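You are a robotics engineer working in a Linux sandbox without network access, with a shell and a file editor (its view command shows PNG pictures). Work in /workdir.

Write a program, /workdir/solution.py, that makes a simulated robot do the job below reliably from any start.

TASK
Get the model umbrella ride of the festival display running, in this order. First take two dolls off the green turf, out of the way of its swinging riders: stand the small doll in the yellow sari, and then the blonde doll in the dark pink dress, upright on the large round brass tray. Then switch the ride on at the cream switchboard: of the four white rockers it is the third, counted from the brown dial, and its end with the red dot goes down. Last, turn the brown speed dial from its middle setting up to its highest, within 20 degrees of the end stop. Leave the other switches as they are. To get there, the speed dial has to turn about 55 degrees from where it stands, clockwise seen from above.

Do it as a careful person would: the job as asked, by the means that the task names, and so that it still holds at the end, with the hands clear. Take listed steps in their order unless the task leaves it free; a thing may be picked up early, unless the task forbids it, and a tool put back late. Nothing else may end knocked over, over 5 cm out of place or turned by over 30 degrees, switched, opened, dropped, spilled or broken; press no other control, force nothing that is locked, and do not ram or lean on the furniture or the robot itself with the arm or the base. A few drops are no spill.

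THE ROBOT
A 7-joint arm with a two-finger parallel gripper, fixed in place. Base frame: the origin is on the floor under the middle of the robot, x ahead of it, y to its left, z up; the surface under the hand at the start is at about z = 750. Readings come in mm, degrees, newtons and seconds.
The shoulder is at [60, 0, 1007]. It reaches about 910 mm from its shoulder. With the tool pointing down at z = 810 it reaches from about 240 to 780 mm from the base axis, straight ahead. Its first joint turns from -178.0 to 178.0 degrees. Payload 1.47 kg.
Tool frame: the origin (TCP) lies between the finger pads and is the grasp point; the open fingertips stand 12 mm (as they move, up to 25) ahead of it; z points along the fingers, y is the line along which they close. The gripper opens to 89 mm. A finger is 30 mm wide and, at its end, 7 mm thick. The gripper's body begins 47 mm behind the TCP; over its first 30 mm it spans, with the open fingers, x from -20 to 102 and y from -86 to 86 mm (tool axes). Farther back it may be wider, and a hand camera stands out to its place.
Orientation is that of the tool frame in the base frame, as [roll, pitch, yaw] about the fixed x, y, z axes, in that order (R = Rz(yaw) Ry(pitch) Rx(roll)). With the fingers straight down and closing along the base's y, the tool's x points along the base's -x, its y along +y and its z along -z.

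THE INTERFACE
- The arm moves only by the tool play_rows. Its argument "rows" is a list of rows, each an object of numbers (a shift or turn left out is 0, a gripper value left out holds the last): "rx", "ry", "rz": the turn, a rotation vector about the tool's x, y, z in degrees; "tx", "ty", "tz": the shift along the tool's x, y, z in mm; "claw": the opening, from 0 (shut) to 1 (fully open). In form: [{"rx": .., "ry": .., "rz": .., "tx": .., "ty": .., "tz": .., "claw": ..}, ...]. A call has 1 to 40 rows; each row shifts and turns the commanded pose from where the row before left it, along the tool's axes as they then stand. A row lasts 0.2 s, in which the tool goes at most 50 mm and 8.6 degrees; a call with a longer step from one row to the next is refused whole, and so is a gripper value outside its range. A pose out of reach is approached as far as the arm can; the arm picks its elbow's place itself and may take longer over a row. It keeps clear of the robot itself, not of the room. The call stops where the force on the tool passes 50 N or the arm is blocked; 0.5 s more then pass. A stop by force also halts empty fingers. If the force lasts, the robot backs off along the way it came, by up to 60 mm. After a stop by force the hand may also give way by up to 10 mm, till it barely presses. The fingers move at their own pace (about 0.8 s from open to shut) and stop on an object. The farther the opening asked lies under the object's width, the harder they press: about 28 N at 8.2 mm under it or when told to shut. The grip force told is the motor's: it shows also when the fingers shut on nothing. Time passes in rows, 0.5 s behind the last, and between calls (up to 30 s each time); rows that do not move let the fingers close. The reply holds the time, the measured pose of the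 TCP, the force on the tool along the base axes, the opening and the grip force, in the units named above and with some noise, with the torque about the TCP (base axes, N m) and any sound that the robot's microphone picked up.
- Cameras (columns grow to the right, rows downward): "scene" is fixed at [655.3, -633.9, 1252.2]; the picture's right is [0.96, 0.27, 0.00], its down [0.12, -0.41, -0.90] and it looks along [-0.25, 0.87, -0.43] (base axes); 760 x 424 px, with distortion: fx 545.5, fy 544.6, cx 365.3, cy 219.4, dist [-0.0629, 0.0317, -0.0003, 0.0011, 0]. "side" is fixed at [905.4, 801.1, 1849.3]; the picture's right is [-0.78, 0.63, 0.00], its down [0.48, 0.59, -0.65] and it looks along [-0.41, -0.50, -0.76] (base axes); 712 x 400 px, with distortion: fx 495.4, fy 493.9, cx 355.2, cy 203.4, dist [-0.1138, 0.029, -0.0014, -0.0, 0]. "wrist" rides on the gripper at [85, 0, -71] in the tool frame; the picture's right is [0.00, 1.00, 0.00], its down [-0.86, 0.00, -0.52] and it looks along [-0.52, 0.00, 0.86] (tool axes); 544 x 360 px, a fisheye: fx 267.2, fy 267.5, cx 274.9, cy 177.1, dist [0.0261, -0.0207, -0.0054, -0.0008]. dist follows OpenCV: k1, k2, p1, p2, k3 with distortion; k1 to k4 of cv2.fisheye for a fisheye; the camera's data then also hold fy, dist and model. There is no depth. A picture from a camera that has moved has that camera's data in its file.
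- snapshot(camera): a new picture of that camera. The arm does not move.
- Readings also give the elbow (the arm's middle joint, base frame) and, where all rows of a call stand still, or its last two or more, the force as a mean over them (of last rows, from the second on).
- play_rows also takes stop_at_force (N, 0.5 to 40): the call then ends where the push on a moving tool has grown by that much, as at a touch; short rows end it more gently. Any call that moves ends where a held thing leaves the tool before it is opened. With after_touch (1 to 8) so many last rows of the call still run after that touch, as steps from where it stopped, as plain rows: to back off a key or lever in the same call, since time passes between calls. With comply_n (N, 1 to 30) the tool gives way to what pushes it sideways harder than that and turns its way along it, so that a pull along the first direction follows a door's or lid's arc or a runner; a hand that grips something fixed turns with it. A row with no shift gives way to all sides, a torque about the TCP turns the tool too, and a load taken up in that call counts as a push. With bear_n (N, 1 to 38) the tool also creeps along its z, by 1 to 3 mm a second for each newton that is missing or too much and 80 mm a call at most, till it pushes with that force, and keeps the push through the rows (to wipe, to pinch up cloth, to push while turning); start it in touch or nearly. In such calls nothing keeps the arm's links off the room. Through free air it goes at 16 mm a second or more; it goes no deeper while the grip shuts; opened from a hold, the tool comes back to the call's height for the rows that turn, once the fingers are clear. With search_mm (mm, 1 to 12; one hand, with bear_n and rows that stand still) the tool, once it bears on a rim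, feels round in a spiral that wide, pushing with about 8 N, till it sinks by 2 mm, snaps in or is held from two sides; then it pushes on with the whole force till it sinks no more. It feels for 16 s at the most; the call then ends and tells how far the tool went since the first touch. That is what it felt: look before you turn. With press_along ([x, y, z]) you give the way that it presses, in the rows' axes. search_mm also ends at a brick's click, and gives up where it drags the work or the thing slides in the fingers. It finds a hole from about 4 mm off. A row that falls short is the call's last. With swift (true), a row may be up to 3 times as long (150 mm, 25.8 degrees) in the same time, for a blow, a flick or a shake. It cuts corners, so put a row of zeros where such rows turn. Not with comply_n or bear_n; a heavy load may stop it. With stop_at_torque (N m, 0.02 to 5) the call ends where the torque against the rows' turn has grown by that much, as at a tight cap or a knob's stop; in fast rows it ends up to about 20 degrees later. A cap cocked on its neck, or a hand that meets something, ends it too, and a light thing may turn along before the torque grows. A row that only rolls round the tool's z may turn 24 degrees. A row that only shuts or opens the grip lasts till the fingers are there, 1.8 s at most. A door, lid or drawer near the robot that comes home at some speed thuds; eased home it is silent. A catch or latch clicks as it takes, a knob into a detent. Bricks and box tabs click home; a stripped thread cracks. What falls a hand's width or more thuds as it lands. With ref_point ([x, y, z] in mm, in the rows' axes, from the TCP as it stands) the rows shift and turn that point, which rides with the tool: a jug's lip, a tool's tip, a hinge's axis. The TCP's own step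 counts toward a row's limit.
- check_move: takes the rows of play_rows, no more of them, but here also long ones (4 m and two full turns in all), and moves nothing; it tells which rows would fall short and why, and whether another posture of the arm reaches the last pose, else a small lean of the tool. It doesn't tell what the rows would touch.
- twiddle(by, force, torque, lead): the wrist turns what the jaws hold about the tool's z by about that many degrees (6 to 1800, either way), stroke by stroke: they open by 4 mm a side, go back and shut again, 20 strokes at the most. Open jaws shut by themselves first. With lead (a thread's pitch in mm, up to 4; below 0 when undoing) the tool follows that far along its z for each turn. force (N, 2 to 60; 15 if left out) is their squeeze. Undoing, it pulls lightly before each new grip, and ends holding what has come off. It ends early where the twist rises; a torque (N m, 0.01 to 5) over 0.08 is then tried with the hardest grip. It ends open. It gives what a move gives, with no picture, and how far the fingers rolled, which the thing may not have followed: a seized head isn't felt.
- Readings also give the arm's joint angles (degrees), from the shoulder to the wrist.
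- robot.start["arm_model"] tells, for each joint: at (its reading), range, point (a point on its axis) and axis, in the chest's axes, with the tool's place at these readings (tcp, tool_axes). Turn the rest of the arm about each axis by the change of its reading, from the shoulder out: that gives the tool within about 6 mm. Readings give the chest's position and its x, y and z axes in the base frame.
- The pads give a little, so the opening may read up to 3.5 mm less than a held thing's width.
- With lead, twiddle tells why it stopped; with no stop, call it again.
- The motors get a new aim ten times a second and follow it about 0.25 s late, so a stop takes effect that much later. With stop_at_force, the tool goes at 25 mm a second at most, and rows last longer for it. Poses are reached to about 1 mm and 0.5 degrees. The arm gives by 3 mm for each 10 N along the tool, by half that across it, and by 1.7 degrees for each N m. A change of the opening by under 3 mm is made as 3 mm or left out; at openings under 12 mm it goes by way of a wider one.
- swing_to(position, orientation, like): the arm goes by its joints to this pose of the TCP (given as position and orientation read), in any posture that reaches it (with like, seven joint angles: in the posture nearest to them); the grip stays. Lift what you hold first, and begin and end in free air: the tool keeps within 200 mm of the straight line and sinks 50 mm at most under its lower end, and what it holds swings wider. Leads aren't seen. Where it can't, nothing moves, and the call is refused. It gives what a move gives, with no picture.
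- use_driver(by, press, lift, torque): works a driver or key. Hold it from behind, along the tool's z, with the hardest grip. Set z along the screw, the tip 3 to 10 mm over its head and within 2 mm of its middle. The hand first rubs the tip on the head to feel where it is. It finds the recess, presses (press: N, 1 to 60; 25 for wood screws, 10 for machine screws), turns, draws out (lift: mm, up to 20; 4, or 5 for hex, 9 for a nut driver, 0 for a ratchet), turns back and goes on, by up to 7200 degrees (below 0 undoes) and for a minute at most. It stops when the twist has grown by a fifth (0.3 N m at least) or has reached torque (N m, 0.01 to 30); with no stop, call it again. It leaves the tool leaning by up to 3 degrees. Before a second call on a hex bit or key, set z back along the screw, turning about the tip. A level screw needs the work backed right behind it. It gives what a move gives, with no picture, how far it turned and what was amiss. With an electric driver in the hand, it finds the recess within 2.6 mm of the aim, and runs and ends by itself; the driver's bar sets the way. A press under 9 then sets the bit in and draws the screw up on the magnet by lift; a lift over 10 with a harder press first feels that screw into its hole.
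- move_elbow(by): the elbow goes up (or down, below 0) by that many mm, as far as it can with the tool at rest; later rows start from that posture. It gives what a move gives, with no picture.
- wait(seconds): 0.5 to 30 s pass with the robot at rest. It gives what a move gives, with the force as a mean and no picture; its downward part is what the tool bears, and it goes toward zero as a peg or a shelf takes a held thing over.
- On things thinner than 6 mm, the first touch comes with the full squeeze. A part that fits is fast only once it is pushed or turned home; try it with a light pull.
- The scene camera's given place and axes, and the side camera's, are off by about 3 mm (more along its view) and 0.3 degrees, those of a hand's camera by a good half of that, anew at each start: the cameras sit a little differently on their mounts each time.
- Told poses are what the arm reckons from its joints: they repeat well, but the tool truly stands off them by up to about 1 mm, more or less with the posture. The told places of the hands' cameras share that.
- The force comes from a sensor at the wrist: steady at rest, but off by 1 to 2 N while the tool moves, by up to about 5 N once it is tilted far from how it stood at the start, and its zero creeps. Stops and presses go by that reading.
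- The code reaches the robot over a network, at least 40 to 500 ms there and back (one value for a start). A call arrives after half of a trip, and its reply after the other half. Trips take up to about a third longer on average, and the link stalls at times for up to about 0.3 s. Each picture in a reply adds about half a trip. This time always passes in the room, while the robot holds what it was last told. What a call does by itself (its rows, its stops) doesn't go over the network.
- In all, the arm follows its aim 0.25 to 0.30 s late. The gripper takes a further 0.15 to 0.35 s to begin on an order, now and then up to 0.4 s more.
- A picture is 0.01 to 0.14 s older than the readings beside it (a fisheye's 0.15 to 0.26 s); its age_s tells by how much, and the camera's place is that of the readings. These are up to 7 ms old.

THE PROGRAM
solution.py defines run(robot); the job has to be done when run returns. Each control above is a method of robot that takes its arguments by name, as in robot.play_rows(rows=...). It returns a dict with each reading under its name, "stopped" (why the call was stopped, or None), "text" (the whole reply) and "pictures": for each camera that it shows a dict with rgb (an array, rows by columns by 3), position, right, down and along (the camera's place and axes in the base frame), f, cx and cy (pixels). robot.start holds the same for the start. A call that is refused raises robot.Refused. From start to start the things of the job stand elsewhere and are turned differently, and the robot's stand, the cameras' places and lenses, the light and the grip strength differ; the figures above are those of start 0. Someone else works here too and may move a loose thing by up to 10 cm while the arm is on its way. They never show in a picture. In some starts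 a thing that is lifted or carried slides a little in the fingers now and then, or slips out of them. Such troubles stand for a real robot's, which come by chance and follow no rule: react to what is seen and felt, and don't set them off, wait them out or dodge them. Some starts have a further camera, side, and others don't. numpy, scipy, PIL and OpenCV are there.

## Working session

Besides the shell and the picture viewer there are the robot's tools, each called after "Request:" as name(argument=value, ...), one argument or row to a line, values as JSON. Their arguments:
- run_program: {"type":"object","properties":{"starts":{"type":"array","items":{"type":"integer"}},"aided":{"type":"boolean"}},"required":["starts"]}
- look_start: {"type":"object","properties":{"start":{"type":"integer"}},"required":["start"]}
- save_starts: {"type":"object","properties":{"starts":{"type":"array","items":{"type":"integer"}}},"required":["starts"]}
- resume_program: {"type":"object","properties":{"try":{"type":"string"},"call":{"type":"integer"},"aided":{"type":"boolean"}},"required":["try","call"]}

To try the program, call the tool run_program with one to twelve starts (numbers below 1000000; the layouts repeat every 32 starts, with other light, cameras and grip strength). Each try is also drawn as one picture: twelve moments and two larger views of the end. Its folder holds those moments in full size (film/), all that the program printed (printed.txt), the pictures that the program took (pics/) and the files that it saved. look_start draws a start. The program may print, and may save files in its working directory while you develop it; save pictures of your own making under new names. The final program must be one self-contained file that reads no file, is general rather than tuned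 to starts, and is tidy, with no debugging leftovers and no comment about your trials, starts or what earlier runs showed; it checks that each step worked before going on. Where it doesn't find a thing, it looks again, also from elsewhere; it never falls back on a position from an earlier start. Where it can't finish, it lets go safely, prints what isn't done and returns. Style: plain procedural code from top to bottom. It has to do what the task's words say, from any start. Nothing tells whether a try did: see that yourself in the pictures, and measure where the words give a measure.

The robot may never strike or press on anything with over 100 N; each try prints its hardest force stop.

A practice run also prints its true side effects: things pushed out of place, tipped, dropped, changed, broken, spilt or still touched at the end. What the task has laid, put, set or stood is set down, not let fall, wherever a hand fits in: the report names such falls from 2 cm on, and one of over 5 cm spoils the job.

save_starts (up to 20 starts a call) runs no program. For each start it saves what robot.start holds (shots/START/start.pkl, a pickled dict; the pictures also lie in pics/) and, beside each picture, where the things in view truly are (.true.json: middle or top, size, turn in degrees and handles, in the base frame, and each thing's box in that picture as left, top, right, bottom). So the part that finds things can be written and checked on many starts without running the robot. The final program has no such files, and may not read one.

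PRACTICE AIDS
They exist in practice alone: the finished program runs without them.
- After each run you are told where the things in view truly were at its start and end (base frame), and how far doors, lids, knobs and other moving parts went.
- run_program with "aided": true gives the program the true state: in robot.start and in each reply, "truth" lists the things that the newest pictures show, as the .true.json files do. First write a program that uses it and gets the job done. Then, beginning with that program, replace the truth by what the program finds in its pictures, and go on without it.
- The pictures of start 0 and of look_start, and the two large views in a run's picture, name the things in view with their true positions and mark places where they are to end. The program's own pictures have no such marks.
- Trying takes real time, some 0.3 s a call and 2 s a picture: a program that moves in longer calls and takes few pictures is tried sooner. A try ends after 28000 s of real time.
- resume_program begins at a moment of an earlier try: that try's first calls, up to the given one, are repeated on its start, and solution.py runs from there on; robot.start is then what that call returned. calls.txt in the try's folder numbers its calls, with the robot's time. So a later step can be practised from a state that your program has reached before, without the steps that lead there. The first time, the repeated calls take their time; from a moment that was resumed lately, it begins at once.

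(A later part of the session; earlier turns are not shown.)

Request:
run_program(
  starts=[6023,6024,6025,6026,6027,6028,6029,6030,6031,6032,8004,8019],
)

```text
start 6023: the program ran to its end; ended at 283 s after 187 calls; force stops 0; side effects: none; picture: runs/052_start6023/film.png
truly, at the start (base frame, mm): yellow sari doll middle [629.0, 541.0, 841.0], turned 128.0 degrees; large brass tray middle [338.0, 129.0, 760.0], turned -16.0 degrees; blonde doll middle [865.0, 137.0, 842.0], turned -35.0 degrees; umbrella switch middle [574.0, -32.0, 802.0], turned to -0.0 degrees (shut 0.0, open 24.0); speed dial middle [575.0, -193.0, 813.0], turned to 60.0 degrees (shut 0.0, open 120.0)
truly, at the end (base frame, mm): yellow sari doll middle [336.0, 174.0, 839.0], turned -134.0 degrees; large brass tray middle [338.0, 129.0, 760.0], turned -16.0 degrees; blonde doll middle [359.0, 73.0, 840.0], turned 115.0 degrees; umbrella switch middle [576.0, -32.0, 802.0], turned to 24.0 degrees (shut 0.0, open 24.0); speed dial middle [575.0, -193.0, 813.0], turned to 114.5 degrees (shut 0.0, open 120.0); blonde doll's right arm middle [389.0, 51.0, 849.0], turned to 61.9 degrees (shut 0.0, open 130.0); lights switch middle [575.0, -126.0, 802.0], turned to 24.0 degrees (shut 0.0, open 24.0); carousel switch middle [574.0, -79.0, 802.0], turned to -0.0 degrees (shut 0.0, open 24.0); swing switch middle [574.0, 15.0, 802.0], turned to -0.0 degrees (shut 0.0, open 24.0); blonde doll's left arm middle [353.0, 94.0, 839.0], turned to 6.0 degrees (shut 0.0, open 130.0)
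truly, parts that move: umbrella switch turns from 0 (shut) to 24 (open) degrees: -0 at the start, -0 to 24 on the way, 24 at the end; speed dial turns from 0 (shut) to 120 (open) degrees: 60 at the start, 60 to 114.5 on the way, 114.5 at the end; spray bottle trigger turns from 0 (shut) to 20 (open) degrees: -0 at the start, -0 to -0 on the way, -0 at the end; lights switch turns from 0 (shut) to 24 (open) degrees: 24 at the start, 24 to 24 on the way, 24 at the end; carousel switch turns from 0 (shut) to 24 (open) degrees: -0 at the start, -0 to -0 on the way, -0 at the end; swing switch turns from 0 (shut) to 24 (open) degrees: -0 at the start, -0 to -0 on the way, -0 at the end; canopy tassel turns from -60 (shut) to 60 (open) degrees: 0 at the start, 0 to 0 on the way, 0 at the end; umbrella ride canopy turns from 0 (shut) to 360 (open) degrees: -0 at the start, -0 to 2218.4 on the way, 2218.4 at the end
The job is done.

start 6024: the program ran to its end; ended at 298 s after 178 calls; force stops 0; side effects: none; picture: runs/052_start6024/film.png
truly, at the start (base frame, mm): yellow sari doll middle [731.0, 301.0, 841.0], turned 54.0 degrees; large brass tray middle [315.0, -129.0, 760.0], turned -144.0 degrees; blonde doll middle [786.0, -168.0, 842.0], turned -31.0 degrees; umbrella switch middle [574.0, -332.0, 802.0], turned to -0.0 degrees (shut 0.0, open 24.0); speed dial middle [575.0, -493.0, 813.0], turned to 60.0 degrees (shut 0.0, open 120.0); small potted plant middle [573.0, 26.0, 825.0], turned -90.0 degrees; swing switch middle [574.0, -285.0, 802.0], turned to -0.0 degrees (shut 0.0, open 24.0); blonde doll's right arm middle [749.0, -166.0, 851.0], turned to 62.0 degrees (shut 0.0, open 130.0); carousel switch middle [574.0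, -379.0, 802.0], turned to -0.0 degrees (shut 0.0, open 24.0); lights switch middle [575.0, -426.0, 802.0], turned to 24.0 degrees (shut 0.0, open 24.0); blonde doll's left arm middle [804.0, -182.0, 841.0], turned to 6.0 degrees (shut 0.0, open 130.0); rose-frocked doll rider middle [756.0, 78.0, 868.0], turned to -0.0 degrees (shut -70.0, open 70.0)
truly, at the end (base frame, mm): yellow sari doll middle [311.0, -178.0, 839.0], turned -112.0 degrees; large brass tray middle [315.0, -129.0, 760.0], turned -144.0 degrees; blonde doll middle [341.0, -70.0, 840.0], turned -151.0 degrees; umbrella switch middle [575.0, -332.0, 802.0], turned to 24.0 degrees (shut 0.0, open 24.0); speed dial middle [575.0, -493.0, 813.0], turned to 114.4 degrees (shut 0.0, open 120.0); blonde doll's left arm middle [321.0, -78.0, 839.0], turned to 6.0 degrees (shut 0.0, open 130.0); blonde doll's right arm middle [361.0, -39.0, 849.0], turned to 61.9 degrees (shut 0.0, open 130.0); swing switch middle [574.0, -285.0, 802.0], turned to -0.0 degrees (shut 0.0, open 24.0); carousel switch middle [574.0, -379.0, 802.0], turned to -0.0 degrees (shut 0.0, open 24.0); lights switch middle [575.0, -426.0, 802.0], turned to 24.0 degrees (shut 0.0, open 24.0)
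truly, parts that move: umbrella switch turns from 0 (shut) to 24 (open) degrees: -0 at the start, -0 to 24 on the way, 24 at the end; speed dial turns from 0 (shut) to 120 (open) degrees: 60 at the start, 60 to 114.4 on the way, 114.4 at the end; swing switch turns from 0 (shut) to 24 (open) degrees: -0 at the start, -0 to -0 on the way, -0 at the end; blonde doll's right arm turns from 0 (shut) to 130 (open) degrees: 62 at the start, 61.9 to 62 on the way, 61.9 at the end; carousel switch turns from 0 (shut) to 24 (open) degrees: -0 at the start, -0 to -0 on the way, -0 at the end; lights switch turns from 0 (shut) to 24 (open) degrees: 24 at the start, 24 to 24 on the way, 24 at the end; blonde doll's left arm turns from 0 (shut) to 130 (open) degrees: 6 at the start, 6 to 6 on the way, 6 at the end; rose-frocked doll rider turns from -70 (shut) to 70 (open) degrees: -0 at the start, -0 to 9.5 on the way, 3.2 at the end
The job is done.

start 6025: the program ran to its end; ended at 280 s after 190 calls; force stops 0; side effects: none; picture: runs/052_start6025/film.png
truly, at the start (base frame, mm): yellow sari doll middle [780.0, 266.0, 841.0], turned 158.0 degrees; large brass tray middle [330.0, -168.0, 760.0], turned 87.0 degrees; blonde doll middle [801.0, -354.0, 842.0], turned -169.0 degrees; umbrella switch middle [574.0, -332.0, 802.0], turned to -0.0 degrees (shut 0.0, open 24.0); speed dial middle [575.0, -493.0, 813.0], turned to 60.0 degrees (shut 0.0, open 120.0); sponge middle [300.0, -540.0, 766.0]; carousel switch middle [574.0, -379.0, 802.0], turned to -0.0 degrees (shut 0.0, open 24.0); lights switch middle [576.0, -426.0, 802.0], turned to 24.0 degrees (shut 0.0, open 24.0)
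truly, at the end (base frame, mm): yellow sari doll middle [299.0, -195.0, 839.0], turned 47.0 degrees; large brass tray middle [330.0, -168.0, 760.0], turned 87.0 degrees; blonde doll middle [382.0, -133.0, 840.0], turned 69.0 degrees; umbrella switch middle [576.0, -332.0, 802.0], turned to 24.0 degrees (shut 0.0, open 24.0); speed dial middle [575.0, -493.0, 813.0], turned to 114.9 degrees (shut 0.0, open 120.0); blonde doll's right arm middle [387.0, -170.0, 849.0], turned to 61.9 degrees (shut 0.0, open 130.0); blonde doll's left arm middle [393.0, -113.0, 839.0], turned to 6.0 degrees (shut 0.0, open 130.0); swing switch middle [574.0, -285.0, 802.0], turned to -0.0 degrees (shut 0.0, open 24.0); carousel switch middle [574.0, -379.0, 802.0], turned to -0.0 degrees (shut 0.0, open 24.0); lights switch middle [576.0, -426.0, 802.0], turned to 24.0 degrees (shut 0.0, open 24.0)
truly, parts that move: umbrella switch turns from 0 (shut) to 24 (open) degrees: -0 at the start, -0 to 24 on the way, 24 at the end; speed dial turns from 0 (shut) to 120 (open) degrees: 60 at the start, 60 to 114.9 on the way, 114.9 at the end; carousel switch turns from 0 (shut) to 24 (open) degrees: -0 at the start, -0 to -0 on the way, -0 at the end; lights switch turns from 0 (shut) to 24 (open) degrees: 24 at the start, 24 to 24 on the way, 24 at the end; swing switch turns from 0 (shut) to 24 (open) degrees: -0 at the start, -0 to -0 on the way, -0 at the end; canopy tassel turns from -60 (shut) to 60 (open) degrees: 0 at the start, 0 to 0 on the way, 0 at the end; umbrella ride canopy turns from 0 (shut) to 360 (open) degrees: -0 at the start, -0 to 2541.8 on the way, 2541.8 at the end; rose-frocked doll rider turns from -70 (shut) to 70 (open) degrees: -0 at the start, -0 to 3.2 on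 the way, 3.2 at the end
The job is done.

start 6026: the program ran to its end; ended at 312 s after 182 calls; force stops 0; side effects: none; picture: runs/052_start6026/film.png
truly, at the start (base frame, mm): yellow sari doll middle [583.0, 613.0, 841.0], turned -82.0 degrees; large brass tray middle [314.0, 450.0, 760.0], turned 158.0 degrees; blonde doll middle [707.0, 209.0, 842.0], turned 147.0 degrees; umbrella switch middle [574.0, 68.0, 802.0], turned to -0.0 degrees (shut 0.0, open 24.0); speed dial middle [575.0, -93.0, 813.0], turned to 60.0 degrees (shut 0.0, open 120.0); swing switch middle [575.0, 115.0, 802.0], turned to -0.0 degrees (shut 0.0, open 24.0); carousel switch middle [574.0, 21.0, 802.0], turned to -0.0 degrees (shut 0.0, open 24.0); lights switch middle [576.0, -26.0, 802.0], turned to 24.0 degrees (shut 0.0, open 24.0); sponge middle [300.0, -140.0, 766.0]; blonde doll's left arm middle [690.0, 224.0, 841.0], turned to 6.0 degrees (shut 0.0, open 130.0); small potted plant middle [573.0, 420.0, 825.0], turned -90.0 degrees
truly, at the end (base frame, mm): yellow sari doll middle [283.0, 495.0, 839.0], turned -116.0 degrees; large brass tray middle [314.0, 450.0, 760.0], turned 158.0 degrees; blonde doll middle [325.0, 404.0, 840.0], turned 132.0 degrees; umbrella switch middle [576.0, 68.0, 802.0], turned to 24.0 degrees (shut 0.0, open 24.0); speed dial middle [575.0, -93.0, 813.0], turned to 114.2 degrees (shut 0.0, open 120.0); lights switch middle [576.0, -26.0, 802.0], turned to 24.0 degrees (shut 0.0, open 24.0); carousel switch middle [574.0, 21.0, 802.0], turned to -0.0 degrees (shut 0.0, open 24.0); swing switch middle [575.0, 115.0, 802.0], turned to -0.0 degrees (shut 0.0, open 24.0)
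truly, parts that move: umbrella switch turns from 0 (shut) to 24 (open) degrees: -0 at the start, -0 to 24 on the way, 24 at the end; speed dial turns from 0 (shut) to 120 (open) degrees: 60 at the start, 60 to 114.2 on the way, 114.2 at the end; swing switch turns from 0 (shut) to 24 (open) degrees: -0 at the start, -0 to -0 on the way, -0 at the end; carousel switch turns from 0 (shut) to 24 (open) degrees: -0 at the start, -0 to -0 on the way, -0 at the end; lights switch turns from 0 (shut) to 24 (open) degrees: 24 at the start, 24 to 24 on the way, 24 at the end; blonde doll's left arm turns from 0 (shut) to 130 (open) degrees: 6 at the start, 6 to 6 on the way, 6 at the end; spray bottle trigger turns from 0 (shut) to 20 (open) degrees: -0 at the start, -0 to -0 on the way, -0 at the end; blonde doll's right arm turns from 0 (shut) to 130 (open) degrees: 62 at the start, 61.9 to 62 on the way, 61.9 at the end
The job is done.

start 6027: the program ran to its end; ended at 338 s after 178 calls; force stops 0; side effects: none; picture: runs/052_start6027/film.png
truly, at the start (base frame, mm): yellow sari doll middle [683.0, 171.0, 841.0], turned 97.0 degrees; large brass tray middle [337.0, 98.0, 760.0], turned -122.0 degrees; blonde doll middle [893.0, -22.0, 842.0], turned 71.0 degrees; umbrella switch middle [574.0, -332.0, 802.0], turned to -0.0 degrees (shut 0.0, open 24.0); speed dial middle [575.0, -493.0, 813.0], turned to 60.0 degrees (shut 0.0, open 120.0); small potted plant middle [573.0, 52.0, 825.0], turned -90.0 degrees; blue-frocked doll rider middle [756.0, 159.0, 868.0], turned to -0.0 degrees (shut -70.0, open 70.0); rose-frocked doll rider middle [756.0, 78.0, 868.0], turned to -0.0 degrees (shut -70.0, open 70.0); umbrella ride canopy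 middle [812.0, 119.0, 1041.0], turned to -0.0 degrees (shut 0.0, open 360.0)
truly, at the end (base frame, mm): yellow sari doll middle [332.0, 134.0, 839.0], turned 63.0 degrees; large brass tray middle [337.0, 98.0, 760.0], turned -122.0 degrees; blonde doll middle [354.0, 34.0, 840.0], turned 138.0 degrees; umbrella switch middle [575.0, -332.0, 802.0], turned to 24.0 degrees (shut 0.0, open 24.0); speed dial middle [575.0, -493.0, 813.0], turned to 114.3 degrees (shut 0.0, open 120.0); swing switch middle [574.0, -285.0, 802.0], turned to -0.0 degrees (shut 0.0, open 24.0); carousel switch middle [574.0, -379.0, 802.0], turned to -0.0 degrees (shut 0.0, open 24.0); lights switch middle [575.0, -426.0, 802.0], turned to 24.0 degrees (shut 0.0, open 24.0)
truly, parts that move: umbrella switch turns from 0 (shut) to 24 (open) degrees: -0 at the start, -0 to 24 on the way, 24 at the end; speed dial turns from 0 (shut) to 120 (open) degrees: 60 at the start, 60 to 114.3 on the way, 114.3 at the end; blue-frocked doll rider turns from -70 (shut) to 70 (open) degrees: -0 at the start, -0 to 3.2 on the way, 3.2 at the end; rose-frocked doll rider turns from -70 (shut) to 70 (open) degrees: -0 at the start, -0 to 3.2 on the way, 3.2 at the end; umbrella ride canopy turns from 0 (shut) to 360 (open) degrees: -0 at the start, -0 to 3683.1 on the way, 3683.1 at the end; swing switch turns from 0 (shut) to 24 (open) degrees: -0 at the start, -0 to -0 on the way, -0 at the end; carousel switch turns from 0 (shut) to 24 (open) degrees: -0 at the start, -0 to -0 on the way, -0 at the end; lights switch turns from 0 (shut) to 24 (open) degrees: 24 at the start, 24 to 24 on the way, 24 at the end
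The job is done.

start 6028: the program ran to its end; ended at 293 s after 183 calls; force stops 0; side effects: none; picture: runs/052_start6028/film.png
truly, at the start (base frame, mm): yellow sari doll middle [653.0, 468.0, 841.0], turned -121.0 degrees; large brass tray middle [300.0, 200.0, 760.0], turned 102.0 degrees; blonde doll middle [917.0, -96.0, 842.0], turned -158.0 degrees; umbrella switch middle [574.0, -132.0, 802.0], turned to -0.0 degrees (shut 0.0, open 24.0); speed dial middle [575.0, -293.0, 813.0], turned to 60.0 degrees (shut 0.0, open 120.0); small potted plant middle [540.0, 86.0, 825.0], turned -90.0 degrees; swing switch middle [574.0, -85.0, 802.0], turned to -0.0 degrees (shut 0.0, open 24.0)
truly, at the end (base frame, mm): yellow sari doll middle [295.0, 259.0, 839.0], turned 143.0 degrees; large brass tray middle [300.0, 200.0, 760.0], turned 102.0 degrees; blonde doll middle [300.0, 143.0, 840.0], turned -8.0 degrees; umbrella switch middle [575.0, -132.0, 802.0], turned to 24.0 degrees (shut 0.0, open 24.0); speed dial middle [575.0, -293.0, 813.0], turned to 114.1 degrees (shut 0.0, open 120.0); lights switch middle [575.0, -226.0, 802.0], turned to 24.0 degrees (shut 0.0, open 24.0); carousel switch middle [574.0, -179.0, 802.0], turned to -0.0 degrees (shut 0.0, open 24.0); swing switch middle [574.0, -85.0, 802.0], turned to -0.0 degrees (shut 0.0, open 24.0)
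truly, parts that move: umbrella switch turns from 0 (shut) to 24 (open) degrees: -0 at the start, -0 to 24 on the way, 24 at the end; speed dial turns from 0 (shut) to 120 (open) degrees: 60 at the start, 60 to 114.1 on the way, 114.1 at the end; swing switch turns from 0 (shut) to 24 (open) degrees: -0 at the start, -0 to -0 on the way, -0 at the end; lights switch turns from 0 (shut) to 24 (open) degrees: 24 at the start, 24 to 24 on the way, 24 at the end; carousel switch turns from 0 (shut) to 24 (open) degrees: -0 at the start, -0 to -0 on the way, -0 at the end; spray bottle trigger turns from 0 (shut) to 20 (open) degrees: -0 at the start, -0 to -0 on the way, -0 at the end; canopy tassel turns from -60 (shut) to 60 (open) degrees: 0 at the start, 0 to 0 on the way, 0 at the end; umbrella ride canopy turns from 0 (shut) to 360 (open) degrees: -0 at the start, -0 to 2702.5 on the way, 2702.5 at the end
The job is done.

start 6029: the program ran to its end; ended at 292 s after 185 calls; force stops 0; side effects: none; picture: runs/052_start6029/film.png
truly, at the start (base frame, mm): yellow sari doll middle [534.0, 527.0, 841.0], turned 179.0 degrees; large brass tray middle [368.0, 57.0, 760.0], turned -6.0 degrees; blonde doll middle [898.0, -74.0, 842.0], turned -110.0 degrees; umbrella switch middle [574.0, -132.0, 802.0], turned to -0.0 degrees (shut 0.0, open 24.0); speed dial middle [575.0, -293.0, 813.0], turned to 60.0 degrees (shut 0.0, open 120.0); swing switch middle [574.0, -85.0, 802.0], turned to -0.0 degrees (shut 0.0, open 24.0); carousel switch middle [574.0, -179.0, 802.0], turned to -0.0 degrees (shut 0.0, open 24.0); lights switch middle [575.0, -226.0, 802.0], turned to 24.0 degrees (shut 0.0, open 24.0); small potted plant middle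 [573.0, 135.0, 825.0], turned -90.0 degrees; sponge middle [300.0, -340.0, 766.0]
truly, at the end (base frame, mm): yellow sari doll middle [385.0, 101.0, 839.0], turned 84.0 degrees; large brass tray middle [368.0, 57.0, 760.0], turned -6.0 degrees; blonde doll middle [372.0, -9.0, 840.0], turned 35.0 degrees; umbrella switch middle [575.0, -132.0, 802.0], turned to 24.0 degrees (shut 0.0, open 24.0); speed dial middle [575.0, -293.0, 813.0], turned to 115.5 degrees (shut 0.0, open 120.0); blonde doll's right arm middle [356.0, -42.0, 849.0], turned to 61.9 degrees (shut 0.0, open 130.0); blonde doll's left arm middle [392.0, 1.0, 839.0], turned to 6.0 degrees (shut 0.0, open 130.0); carousel switch middle [574.0, -179.0, 802.0], turned to -0.0 degrees (shut 0.0, open 24.0); lights switch middle [575.0, -226.0, 802.0], turned to 24.0 degrees (shut 0.0, open 24.0); swing switch middle [574.0, -85.0, 802.0], turned to -0.0 degrees (shut 0.0, open 24.0)
truly, parts that move: umbrella switch turns from 0 (shut) to 24 (open) degrees: -0 at the start, -0 to 24 on the way, 24 at the end; speed dial turns from 0 (shut) to 120 (open) degrees: 60 at the start, 60 to 115.5 on the way, 115.5 at the end; swing switch turns from 0 (shut) to 24 (open) degrees: -0 at the start, -0 to -0 on the way, -0 at the end; carousel switch turns from 0 (shut) to 24 (open) degrees: -0 at the start, -0 to -0 on the way, -0 at the end; lights switch turns from 0 (shut) to 24 (open) degrees: 24 at the start, 24 to 24 on the way, 24 at the end; spray bottle trigger turns from 0 (shut) to 20 (open) degrees: -0 at the start, -0 to -0 on the way, -0 at the end; canopy tassel turns from -60 (shut) to 60 (open) degrees: 0 at the start, 0 to 2.3 on the way, 2.3 at the end; umbrella ride canopy turns from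 0 (shut) to 360 (open) degrees: -0 at the start, -0 to 3031.4 on the way, 3031.4 at the end
The job is done.

start 6030: the program ran to its end; ended at 312 s after 190 calls; force stops 0; side effects: none; picture: runs/052_start6030/film.png
truly, at the start (base frame, mm): yellow sari doll middle [632.0, 391.0, 841.0], turned 23.0 degrees; large brass tray middle [341.0, 211.0, 760.0], turned 138.0 degrees; blonde doll middle [909.0, -87.0, 842.0], turned 149.0 degrees; umbrella switch middle [574.0, -132.0, 802.0], turned to -0.0 degrees (shut 0.0, open 24.0); speed dial middle [575.0, -293.0, 813.0], turned to 60.0 degrees (shut 0.0, open 120.0); carousel switch middle [574.0, -179.0, 802.0], turned to -0.0 degrees (shut 0.0, open 24.0); swing switch middle [574.0, -85.0, 802.0], turned to -0.0 degrees (shut 0.0, open 24.0); lights switch middle [575.0, -226.0, 802.0], turned to 24.0 degrees (shut 0.0, open 24.0); sponge middle [300.0, -340.0, 766.0]
truly, at the end (base frame, mm): yellow sari doll middle [325.0, 253.0, 839.0], turned -56.0 degrees; large brass tray middle [341.0, 211.0, 760.0], turned 138.0 degrees; blonde doll middle [362.0, 161.0, 840.0], turned -61.0 degrees; umbrella switch middle [575.0, -132.0, 802.0], turned to 24.0 degrees (shut 0.0, open 24.0); speed dial middle [575.0, -293.0, 813.0], turned to 114.3 degrees (shut 0.0, open 120.0); carousel switch middle [574.0, -179.0, 802.0], turned to -0.0 degrees (shut 0.0, open 24.0); lights switch middle [575.0, -226.0, 802.0], turned to 24.0 degrees (shut 0.0, open 24.0); swing switch middle [574.0, -85.0, 802.0], turned to -0.0 degrees (shut 0.0, open 24.0)
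truly, parts that move: umbrella switch turns from 0 (shut) to 24 (open) degrees: -0 at the start, -0 to 24 on the way, 24 at the end; speed dial turns from 0 (shut) to 120 (open) degrees: 60 at the start, 60 to 114.3 on the way, 114.3 at the end; carousel switch turns from 0 (shut) to 24 (open) degrees: -0 at the start, -0 to -0 on the way, -0 at the end; swing switch turns from 0 (shut) to 24 (open) degrees: -0 at the start, -0 to -0 on the way, -0 at the end; lights switch turns from 0 (shut) to 24 (open) degrees: 24 at the start, 24 to 24 on the way, 24 at the end; spray bottle trigger turns from 0 (shut) to 20 (open) degrees: -0 at the start, -0 to -0 on the way, -0 at the end; canopy tassel turns from -60 (shut) to 60 (open) degrees: 0 at the start, 0 to 0 on the way, 0 at the end; umbrella ride canopy turns from 0 (shut) to 360 (open) degrees: -0 at the start, -0 to 3063.2 on the way, 3063.2 at the end
The job is done.

start 6031: the program ran to its end; ended at 290 s after 177 calls; force stops 0; side effects: none; picture: runs/052_start6031/film.png
truly, at the start (base frame, mm): yellow sari doll middle [534.0, 639.0, 841.0], turned -57.0 degrees; large brass tray middle [379.0, 242.0, 760.0], turned 88.0 degrees; blonde doll middle [803.0, 123.0, 842.0], turned 18.0 degrees; umbrella switch middle [574.0, 68.0, 802.0], turned to -0.0 degrees (shut 0.0, open 24.0); speed dial middle [575.0, -93.0, 813.0], turned to 60.0 degrees (shut 0.0, open 120.0); swing switch middle [575.0, 115.0, 802.0], turned to -0.0 degrees (shut 0.0, open 24.0); carousel switch middle [574.0, 21.0, 802.0], turned to -0.0 degrees (shut 0.0, open 24.0); lights switch middle [576.0, -26.0, 802.0], turned to 24.0 degrees (shut 0.0, open 24.0); small potted plant middle [573.0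, 422.0, 825.0], turned -90.0 degrees
truly, at the end (base frame, mm): yellow sari doll middle [367.0, 300.0, 839.0], turned -131.0 degrees; large brass tray middle [379.0, 242.0, 760.0], turned 88.0 degrees; blonde doll middle [411.0, 207.0, 840.0], turned 137.0 degrees; umbrella switch middle [576.0, 68.0, 802.0], turned to 24.0 degrees (shut 0.0, open 24.0); speed dial middle [575.0, -93.0, 813.0], turned to 113.8 degrees (shut 0.0, open 120.0); lights switch middle [576.0, -26.0, 802.0], turned to 24.0 degrees (shut 0.0, open 24.0); carousel switch middle [574.0, 21.0, 802.0], turned to -0.0 degrees (shut 0.0, open 24.0); blonde doll's right arm middle [447.0, 198.0, 849.0], turned to 61.9 degrees (shut 0.0, open 130.0); swing switch middle [575.0, 115.0, 802.0], turned to -0.0 degrees (shut 0.0, open 24.0)
truly, parts that move: umbrella switch turns from 0 (shut) to 24 (open) degrees: -0 at the start, -0 to 24 on the way, 24 at the end; speed dial turns from 0 (shut) to 120 (open) degrees: 60 at the start, 59.9 to 113.8 on the way, 113.8 at the end; swing switch turns from 0 (shut) to 24 (open) degrees: -0 at the start, -0 to -0 on the way, -0 at the end; carousel switch turns from 0 (shut) to 24 (open) degrees: -0 at the start, -0 to -0 on the way, -0 at the end; lights switch turns from 0 (shut) to 24 (open) degrees: 24 at the start, 24 to 24 on the way, 24 at the end; spray bottle trigger turns from 0 (shut) to 20 (open) degrees: -0 at the start, -0 to -0 on the way, -0 at the end; blonde doll's right arm turns from 0 (shut) to 130 (open) degrees: 62 at the start, 61.9 to 62 on the way, 61.9 at the end; umbrella ride canopy turns from 0 (shut) to 360 (open) degrees: -0 at the start, -0 to 1948.5 on the way, 1948.5 at the end
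The job is done.

start 6032: the program ran to its end; ended at 282 s after 183 calls; force stops 0; side effects: none; picture: runs/052_start6032/film.png
truly, at the start (base frame, mm): yellow sari doll middle [726.0, 435.0, 841.0], turned 82.0 degrees; large brass tray middle [354.0, -22.0, 760.0], turned -67.0 degrees; blonde doll middle [769.0, -193.0, 842.0], turned 153.0 degrees; umbrella switch middle [574.0, -132.0, 802.0], turned to -0.0 degrees (shut 0.0, open 24.0); speed dial middle [575.0, -293.0, 813.0], turned to 60.0 degrees (shut 0.0, open 120.0); lights switch middle [575.0, -226.0, 802.0], turned to 24.0 degrees (shut 0.0, open 24.0); carousel switch middle [574.0, -179.0, 802.0], turned to -0.0 degrees (shut 0.0, open 24.0); swing switch middle [574.0, -85.0, 802.0], turned to -0.0 degrees (shut 0.0, open 24.0); sponge middle [300.0, -340.0, 766.0]; blonde doll's left arm middle [750.0, -180.0, 841.0], turned to 6.0 degrees (shut 0.0, open 130.0); ride switchboard cord middle [569.0, -474.0, 765.0]; blonde doll's right arm middle [806.0, -192.0, 851.0], turned to 62.0 degrees (shut 0.0, open 130.0); ride switchboard plug middle [595.0, -570.0, 835.0], turned -90.0 degrees; small potted plant middle [668.0, 86.0, 825.0], turned -90.0 degrees
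truly, at the end (base frame, mm): yellow sari doll middle [378.0, 14.0, 839.0], turned 8.0 degrees; large brass tray middle [354.0, -22.0, 760.0], turned -67.0 degrees; blonde doll middle [341.0, -90.0, 840.0], turned 16.0 degrees; umbrella switch middle [575.0, -132.0, 802.0], turned to 24.0 degrees (shut 0.0, open 24.0); speed dial middle [575.0, -293.0, 813.0], turned to 115.4 degrees (shut 0.0, open 120.0); blonde doll's right arm middle [314.0, -116.0, 849.0], turned to 61.9 degrees (shut 0.0, open 130.0); blonde doll's left arm middle [363.0, -87.0, 839.0], turned to 6.0 degrees (shut 0.0, open 130.0); lights switch middle [575.0, -226.0, 802.0], turned to 24.0 degrees (shut 0.0, open 24.0); carousel switch middle [574.0, -179.0, 802.0], turned to -0.0 degrees (shut 0.0, open 24.0); swing switch middle [574.0, -85.0, 802.0], turned to -0.0 degrees (shut 0.0, open 24.0)
truly, parts that move: umbrella switch turns from 0 (shut) to 24 (open) degrees: -0 at the start, -0 to 24 on the way, 24 at the end; speed dial turns from 0 (shut) to 120 (open) degrees: 60 at the start, 60 to 115.4 on the way, 115.4 at the end; lights switch turns from 0 (shut) to 24 (open) degrees: 24 at the start, 24 to 24 on the way, 24 at the end; carousel switch turns from 0 (shut) to 24 (open) degrees: -0 at the start, -0 to -0 on the way, -0 at the end; swing switch turns from 0 (shut) to 24 (open) degrees: -0 at the start, -0 to -0 on the way, -0 at the end; blonde doll's left arm turns from 0 (shut) to 130 (open) degrees: 6 at the start, 6 to 6 on the way, 6 at the end; blonde doll's right arm turns from 0 (shut) to 130 (open) degrees: 62 at the start, 61.9 to 62 on the way, 61.9 at the end; canopy tassel turns from -60 (shut) to 60 (open) degrees: 0 at the start, 0 to 0 on the way, 0 at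 the end
The job is done.

start 8004: the program ran to its end; ended at 287 s after 188 calls; force stops 0; side effects: none; picture: runs/052_start8004/film.png
truly, at the start (base frame, mm): yellow sari doll middle [711.0, 444.0, 841.0], turned 100.0 degrees; large brass tray middle [357.0, -144.0, 760.0], turned -96.0 degrees; blonde doll middle [859.0, -115.0, 842.0], turned -80.0 degrees; umbrella switch middle [624.0, -282.0, 802.0], turned to -0.0 degrees (shut 0.0, open 24.0); speed dial middle [625.0, -443.0, 813.0], turned to 60.0 degrees (shut 0.0, open 120.0); small potted plant middle [623.0, 35.0, 825.0], turned -90.0 degrees; swing switch middle [624.0, -235.0, 802.0], turned to -0.0 degrees (shut 0.0, open 24.0)
truly, at the end (base frame, mm): yellow sari doll middle [349.0, -185.0, 839.0], turned 148.0 degrees; large brass tray middle [357.0, -144.0, 760.0], turned -96.0 degrees; blonde doll middle [363.0, -85.0, 840.0], turned -171.0 degrees; umbrella switch middle [625.0, -282.0, 802.0], turned to 24.0 degrees (shut 0.0, open 24.0); speed dial middle [625.0, -443.0, 813.0], turned to 114.7 degrees (shut 0.0, open 120.0); blonde doll's right arm middle [392.0, -62.0, 849.0], turned to 61.9 degrees (shut 0.0, open 130.0); blonde doll's left arm middle [340.0, -85.0, 839.0], turned to 6.0 degrees (shut 0.0, open 130.0); swing switch middle [624.0, -235.0, 802.0], turned to -0.0 degrees (shut 0.0, open 24.0); carousel switch middle [624.0, -329.0, 802.0], turned to -0.0 degrees (shut 0.0, open 24.0)
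truly, parts that move: umbrella switch turns from 0 (shut) to 24 (open) degrees: -0 at the start, -0 to 24 on the way, 24 at the end; speed dial turns from 0 (shut) to 120 (open) degrees: 60 at the start, 60 to 114.7 on the way, 114.7 at the end; swing switch turns from 0 (shut) to 24 (open) degrees: -0 at the start, -0 to -0 on the way, -0 at the end; canopy tassel turns from -60 (shut) to 60 (open) degrees: 0 at the start, 0 to 2.3 on the way, 2.3 at the end; umbrella ride canopy turns from 0 (shut) to 360 (open) degrees: -0 at the start, -0 to 2798.5 on the way, 2798.5 at the end; blue-frocked doll rider turns from -70 (shut) to 70 (open) degrees: -0 at the start, -0 to 3.2 on the way, 3.2 at the end; rose-frocked doll rider turns from -70 (shut) to 70 (open) degrees: -0 at the start, -1 to 3.2 on the way, 3.2 at the end; black-hatted doll rider turns from -70 (shut) to 70 (open) degrees: 0 at the start, 0 to 3.6 on the way, 3.6 at the end
The job is done.

start 8019: the program ran to its end; ended at 293 s after 183 calls; force stops 0; side effects: none; picture: runs/052_start8019/film.png
truly, at the start (base frame, mm): yellow sari doll middle [661.0, 184.0, 841.0], turned -20.0 degrees; large brass tray middle [352.0, -212.0, 760.0], turned 105.0 degrees; blonde doll middle [889.0, -88.0, 842.0], turned -80.0 degrees; umbrella switch middle [574.0, -332.0, 802.0], turned to -0.0 degrees (shut 0.0, open 24.0); speed dial middle [575.0, -493.0, 813.0], turned to 60.0 degrees (shut 0.0, open 120.0); swing switch middle [574.0, -285.0, 802.0], turned to -0.0 degrees (shut 0.0, open 24.0); small potted plant middle [573.0, -28.0, 825.0], turned -90.0 degrees
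truly, at the end (base frame, mm): yellow sari doll middle [313.0, -230.0, 839.0], turned -157.0 degrees; large brass tray middle [352.0, -212.0, 760.0], turned 106.0 degrees; blonde doll middle [405.0, -194.0, 840.0], turned 180.0 degrees; umbrella switch middle [576.0, -332.0, 802.0], turned to 24.0 degrees (shut 0.0, open 24.0); speed dial middle [575.0, -493.0, 813.0], turned to 114.8 degrees (shut 0.0, open 120.0); blonde doll's left arm middle [383.0, -191.0, 839.0], turned to 6.0 degrees (shut 0.0, open 130.0); blonde doll's right arm middle [438.0, -177.0, 849.0], turned to 61.9 degrees (shut 0.0, open 130.0); swing switch middle [574.0, -285.0, 802.0], turned to -0.0 degrees (shut 0.0, open 24.0); carousel switch middle [574.0, -379.0, 802.0], turned to -0.0 degrees (shut 0.0, open 24.0); lights switch middle [576.0, -426.0, 802.0], turned to 24.0 degrees (shut 0.0, open 24.0)
truly, parts that move: umbrella switch turns from 0 (shut) to 24 (open) degrees: -0 at the start, -0 to 24 on the way, 24 at the end; speed dial turns from 0 (shut) to 120 (open) degrees: 60 at the start, 60 to 114.8 on the way, 114.8 at the end; swing switch turns from 0 (shut) to 24 (open) degrees: -0 at the start, -0 to -0 on the way, -0 at the end; carousel switch turns from 0 (shut) to 24 (open) degrees: -0 at the start, -0 to -0 on the way, -0 at the end; lights switch turns from 0 (shut) to 24 (open) degrees: 24 at the start, 24 to 24 on the way, 24 at the end; canopy tassel turns from -60 (shut) to 60 (open) degrees: 0 at the start, 0 to 0 on the way, 0 at the end; umbrella ride canopy turns from 0 (shut) to 360 (open) degrees: -0 at the start, -0 to 2679.5 on the way, 2679.5 at the end; rose-frocked doll rider turns from -70 (shut) to 70 (open) degrees: -0 at the start, -0 to 3.2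 on the way, 3.2 at the end
The job is done.
```

```bash
cd /workdir; cmp solution.py runs/052_start8019/solution.py && echo same; python - <<'E'
from PIL import Image,ImageDraw
import glob
R=sorted(glob.glob('runs/052_start*'))
im=Image.new('RGB',(4*480,3*270))
for k,r in enumerate(R):
    p=Image.open(sorted(glob.glob(r+'/film/*.png'))[-1]).convert('RGB').resize((480,270)); ImageDraw.Draw(p).text((6,6),r[9:],fill='red'); im.paste(p,(480*(k%4),270*(k//4)))
im.save('dev/t.png')
for r in sorted(glob.glob('runs/04[45]_start*'))+R:
    n=sum('snapshot' in l for l in open(r+'/calls.txt')); print(r[5:],n,end='; ')
E
```

```text
same
044_start6001 28; 044_start6002 29; 044_start6003 38; 044_start6004 28; 044_start6005 28; 044_start6006 28; 044_start6007 28; 044_start6008 28; 044_start6009 28; 044_start6010 33; 044_start6011 28; 044_start6012 28; 045_start6013 28; 045_start6014 30; 045_start6015 28; 045_start6016 28; 045_start6017 28; 045_start6018 28; 045_start6019 29; 045_start6020 38; 045_start6021 29; 045_start6022 38; 052_start6023 28; 052_start6024 28; 052_start6025 29; 052_start6026 28; 052_start6027 28; 052_start6028 28; 052_start6029 28; 052_start6030 28; 052_start6031 28; 052_start6032 28; 052_start8004 29; 052_start8019 28; 
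```

View /workdir/dev/t.png

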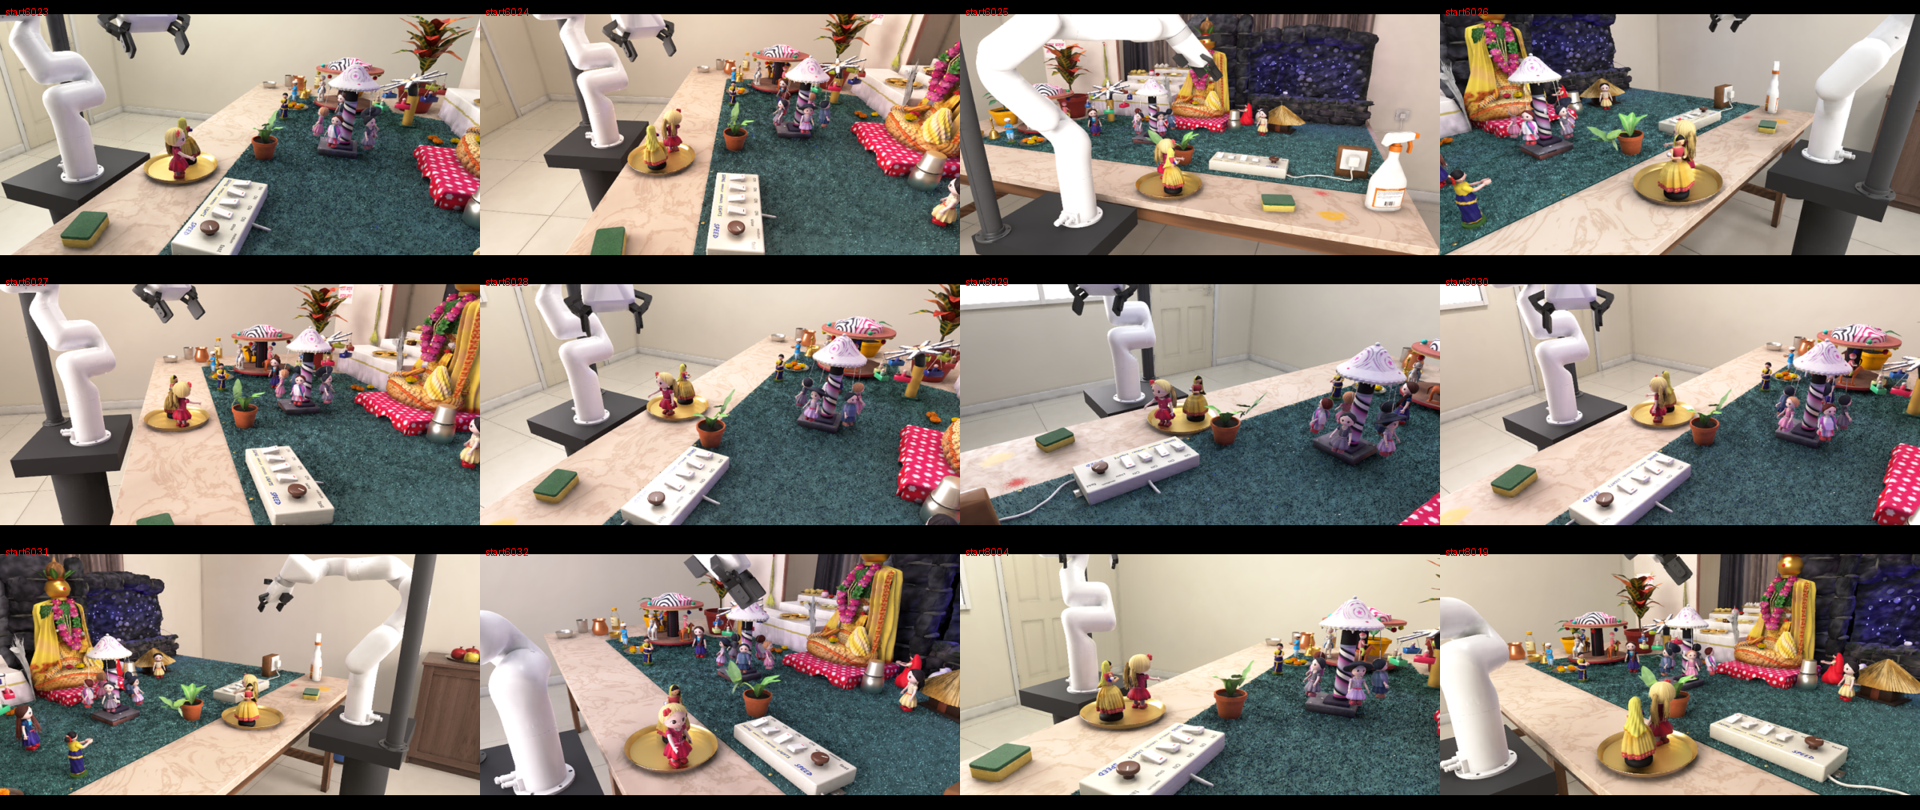

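```bash
cd /workdir; python - <<'E'
from PIL import Image,ImageDraw
import glob
R=['045_start6020','044_start6010','045_start6014','045_start6016']
im=Image.new('RGB',(8*240,4*2*160))
for j,r in enumerate(R):
    F=sorted(glob.glob(f'runs/{r}/pics/*_wrist.png'))[11:27]
    for k,f in enumerate(F):
        p=Image.open(f).convert('RGB').resize((240,160)); ImageDraw.Draw(p).text((30,4),r[9:]+' '+f.split('/')[-1][:3],fill='yellow'); im.paste(p,(240*(k%8),160*(2*j+k//8)))
im.save('dev/t.png')
E
```

```text
(no output)
```

View /workdir/dev/t.png

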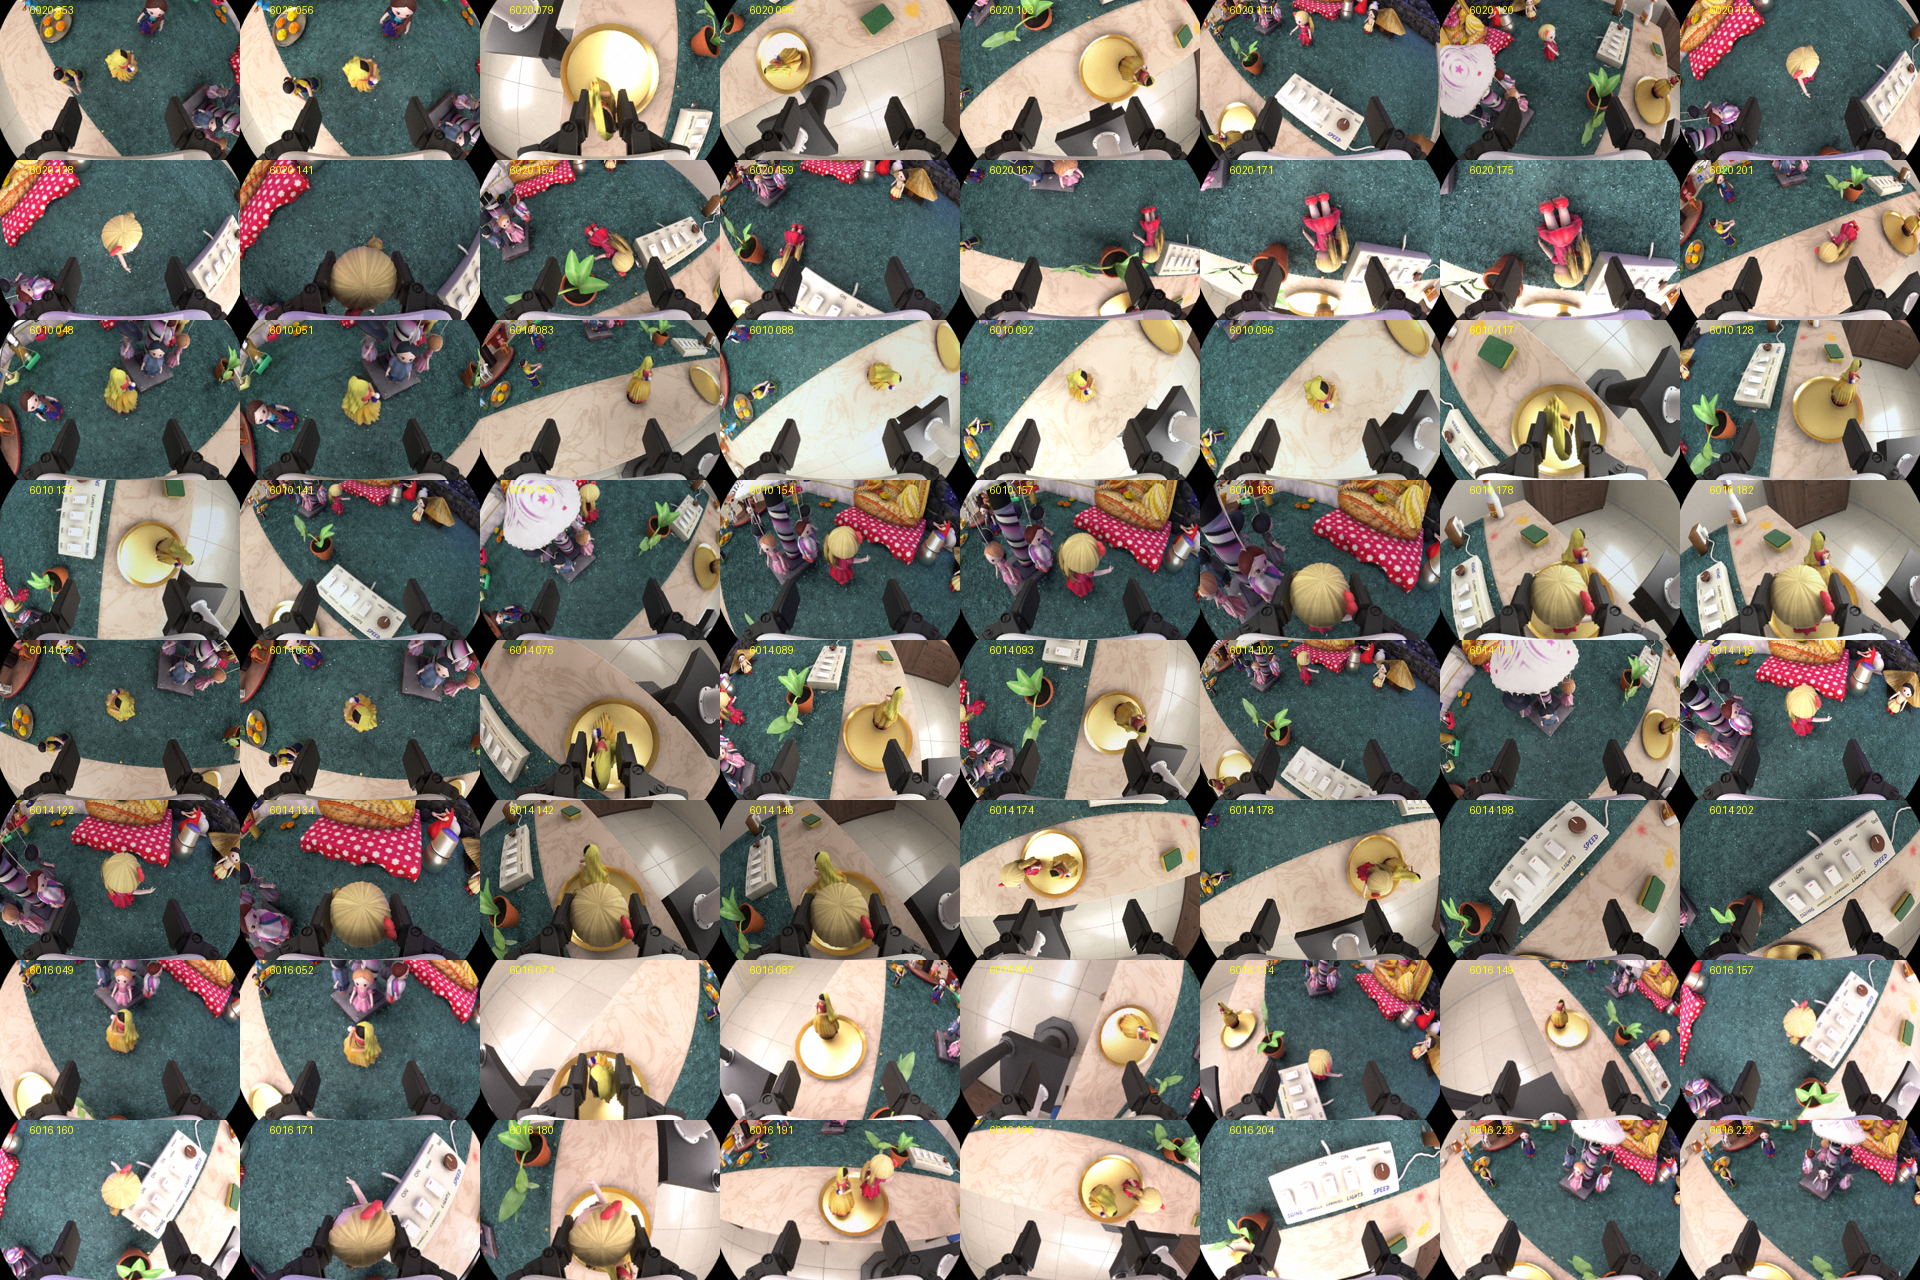

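```bash
cd /workdir && cmp solution.py dev/solution_052.py && echo identical && python -m py_compile solution.py && echo compiles && wc -l solution.py && ls -d runs/052_* && grep -nE "open\(|pickle|truth|imwrite|\.save\(" solution.py; for d in runs/052_*; do echo "== $d"; tail -n 3 $d/printed.txt; done
```

```text
identical
compiles
1720 solution.py
runs/052_start6023
runs/052_start6024
runs/052_start6025
runs/052_start6026
runs/052_start6027
runs/052_start6028
runs/052_start6029
runs/052_start6030
runs/052_start6031
runs/052_start6032
runs/052_start8004
runs/052_start8019
== runs/052_start6023
The job is done.
== runs/052_start6024
The job is done.
== runs/052_start6025
The job is done.
== runs/052_start6026
The job is done.
== runs/052_start6027
The job is done.
== runs/052_start6028
The job is done.
== runs/052_start6029
The job is done.
== runs/052_start6030
The job is done.
== runs/052_start6031
The job is done.
== runs/052_start6032
The job is done.
== runs/052_start8004
The job is done.
== runs/052_start8019
The job is done.
```

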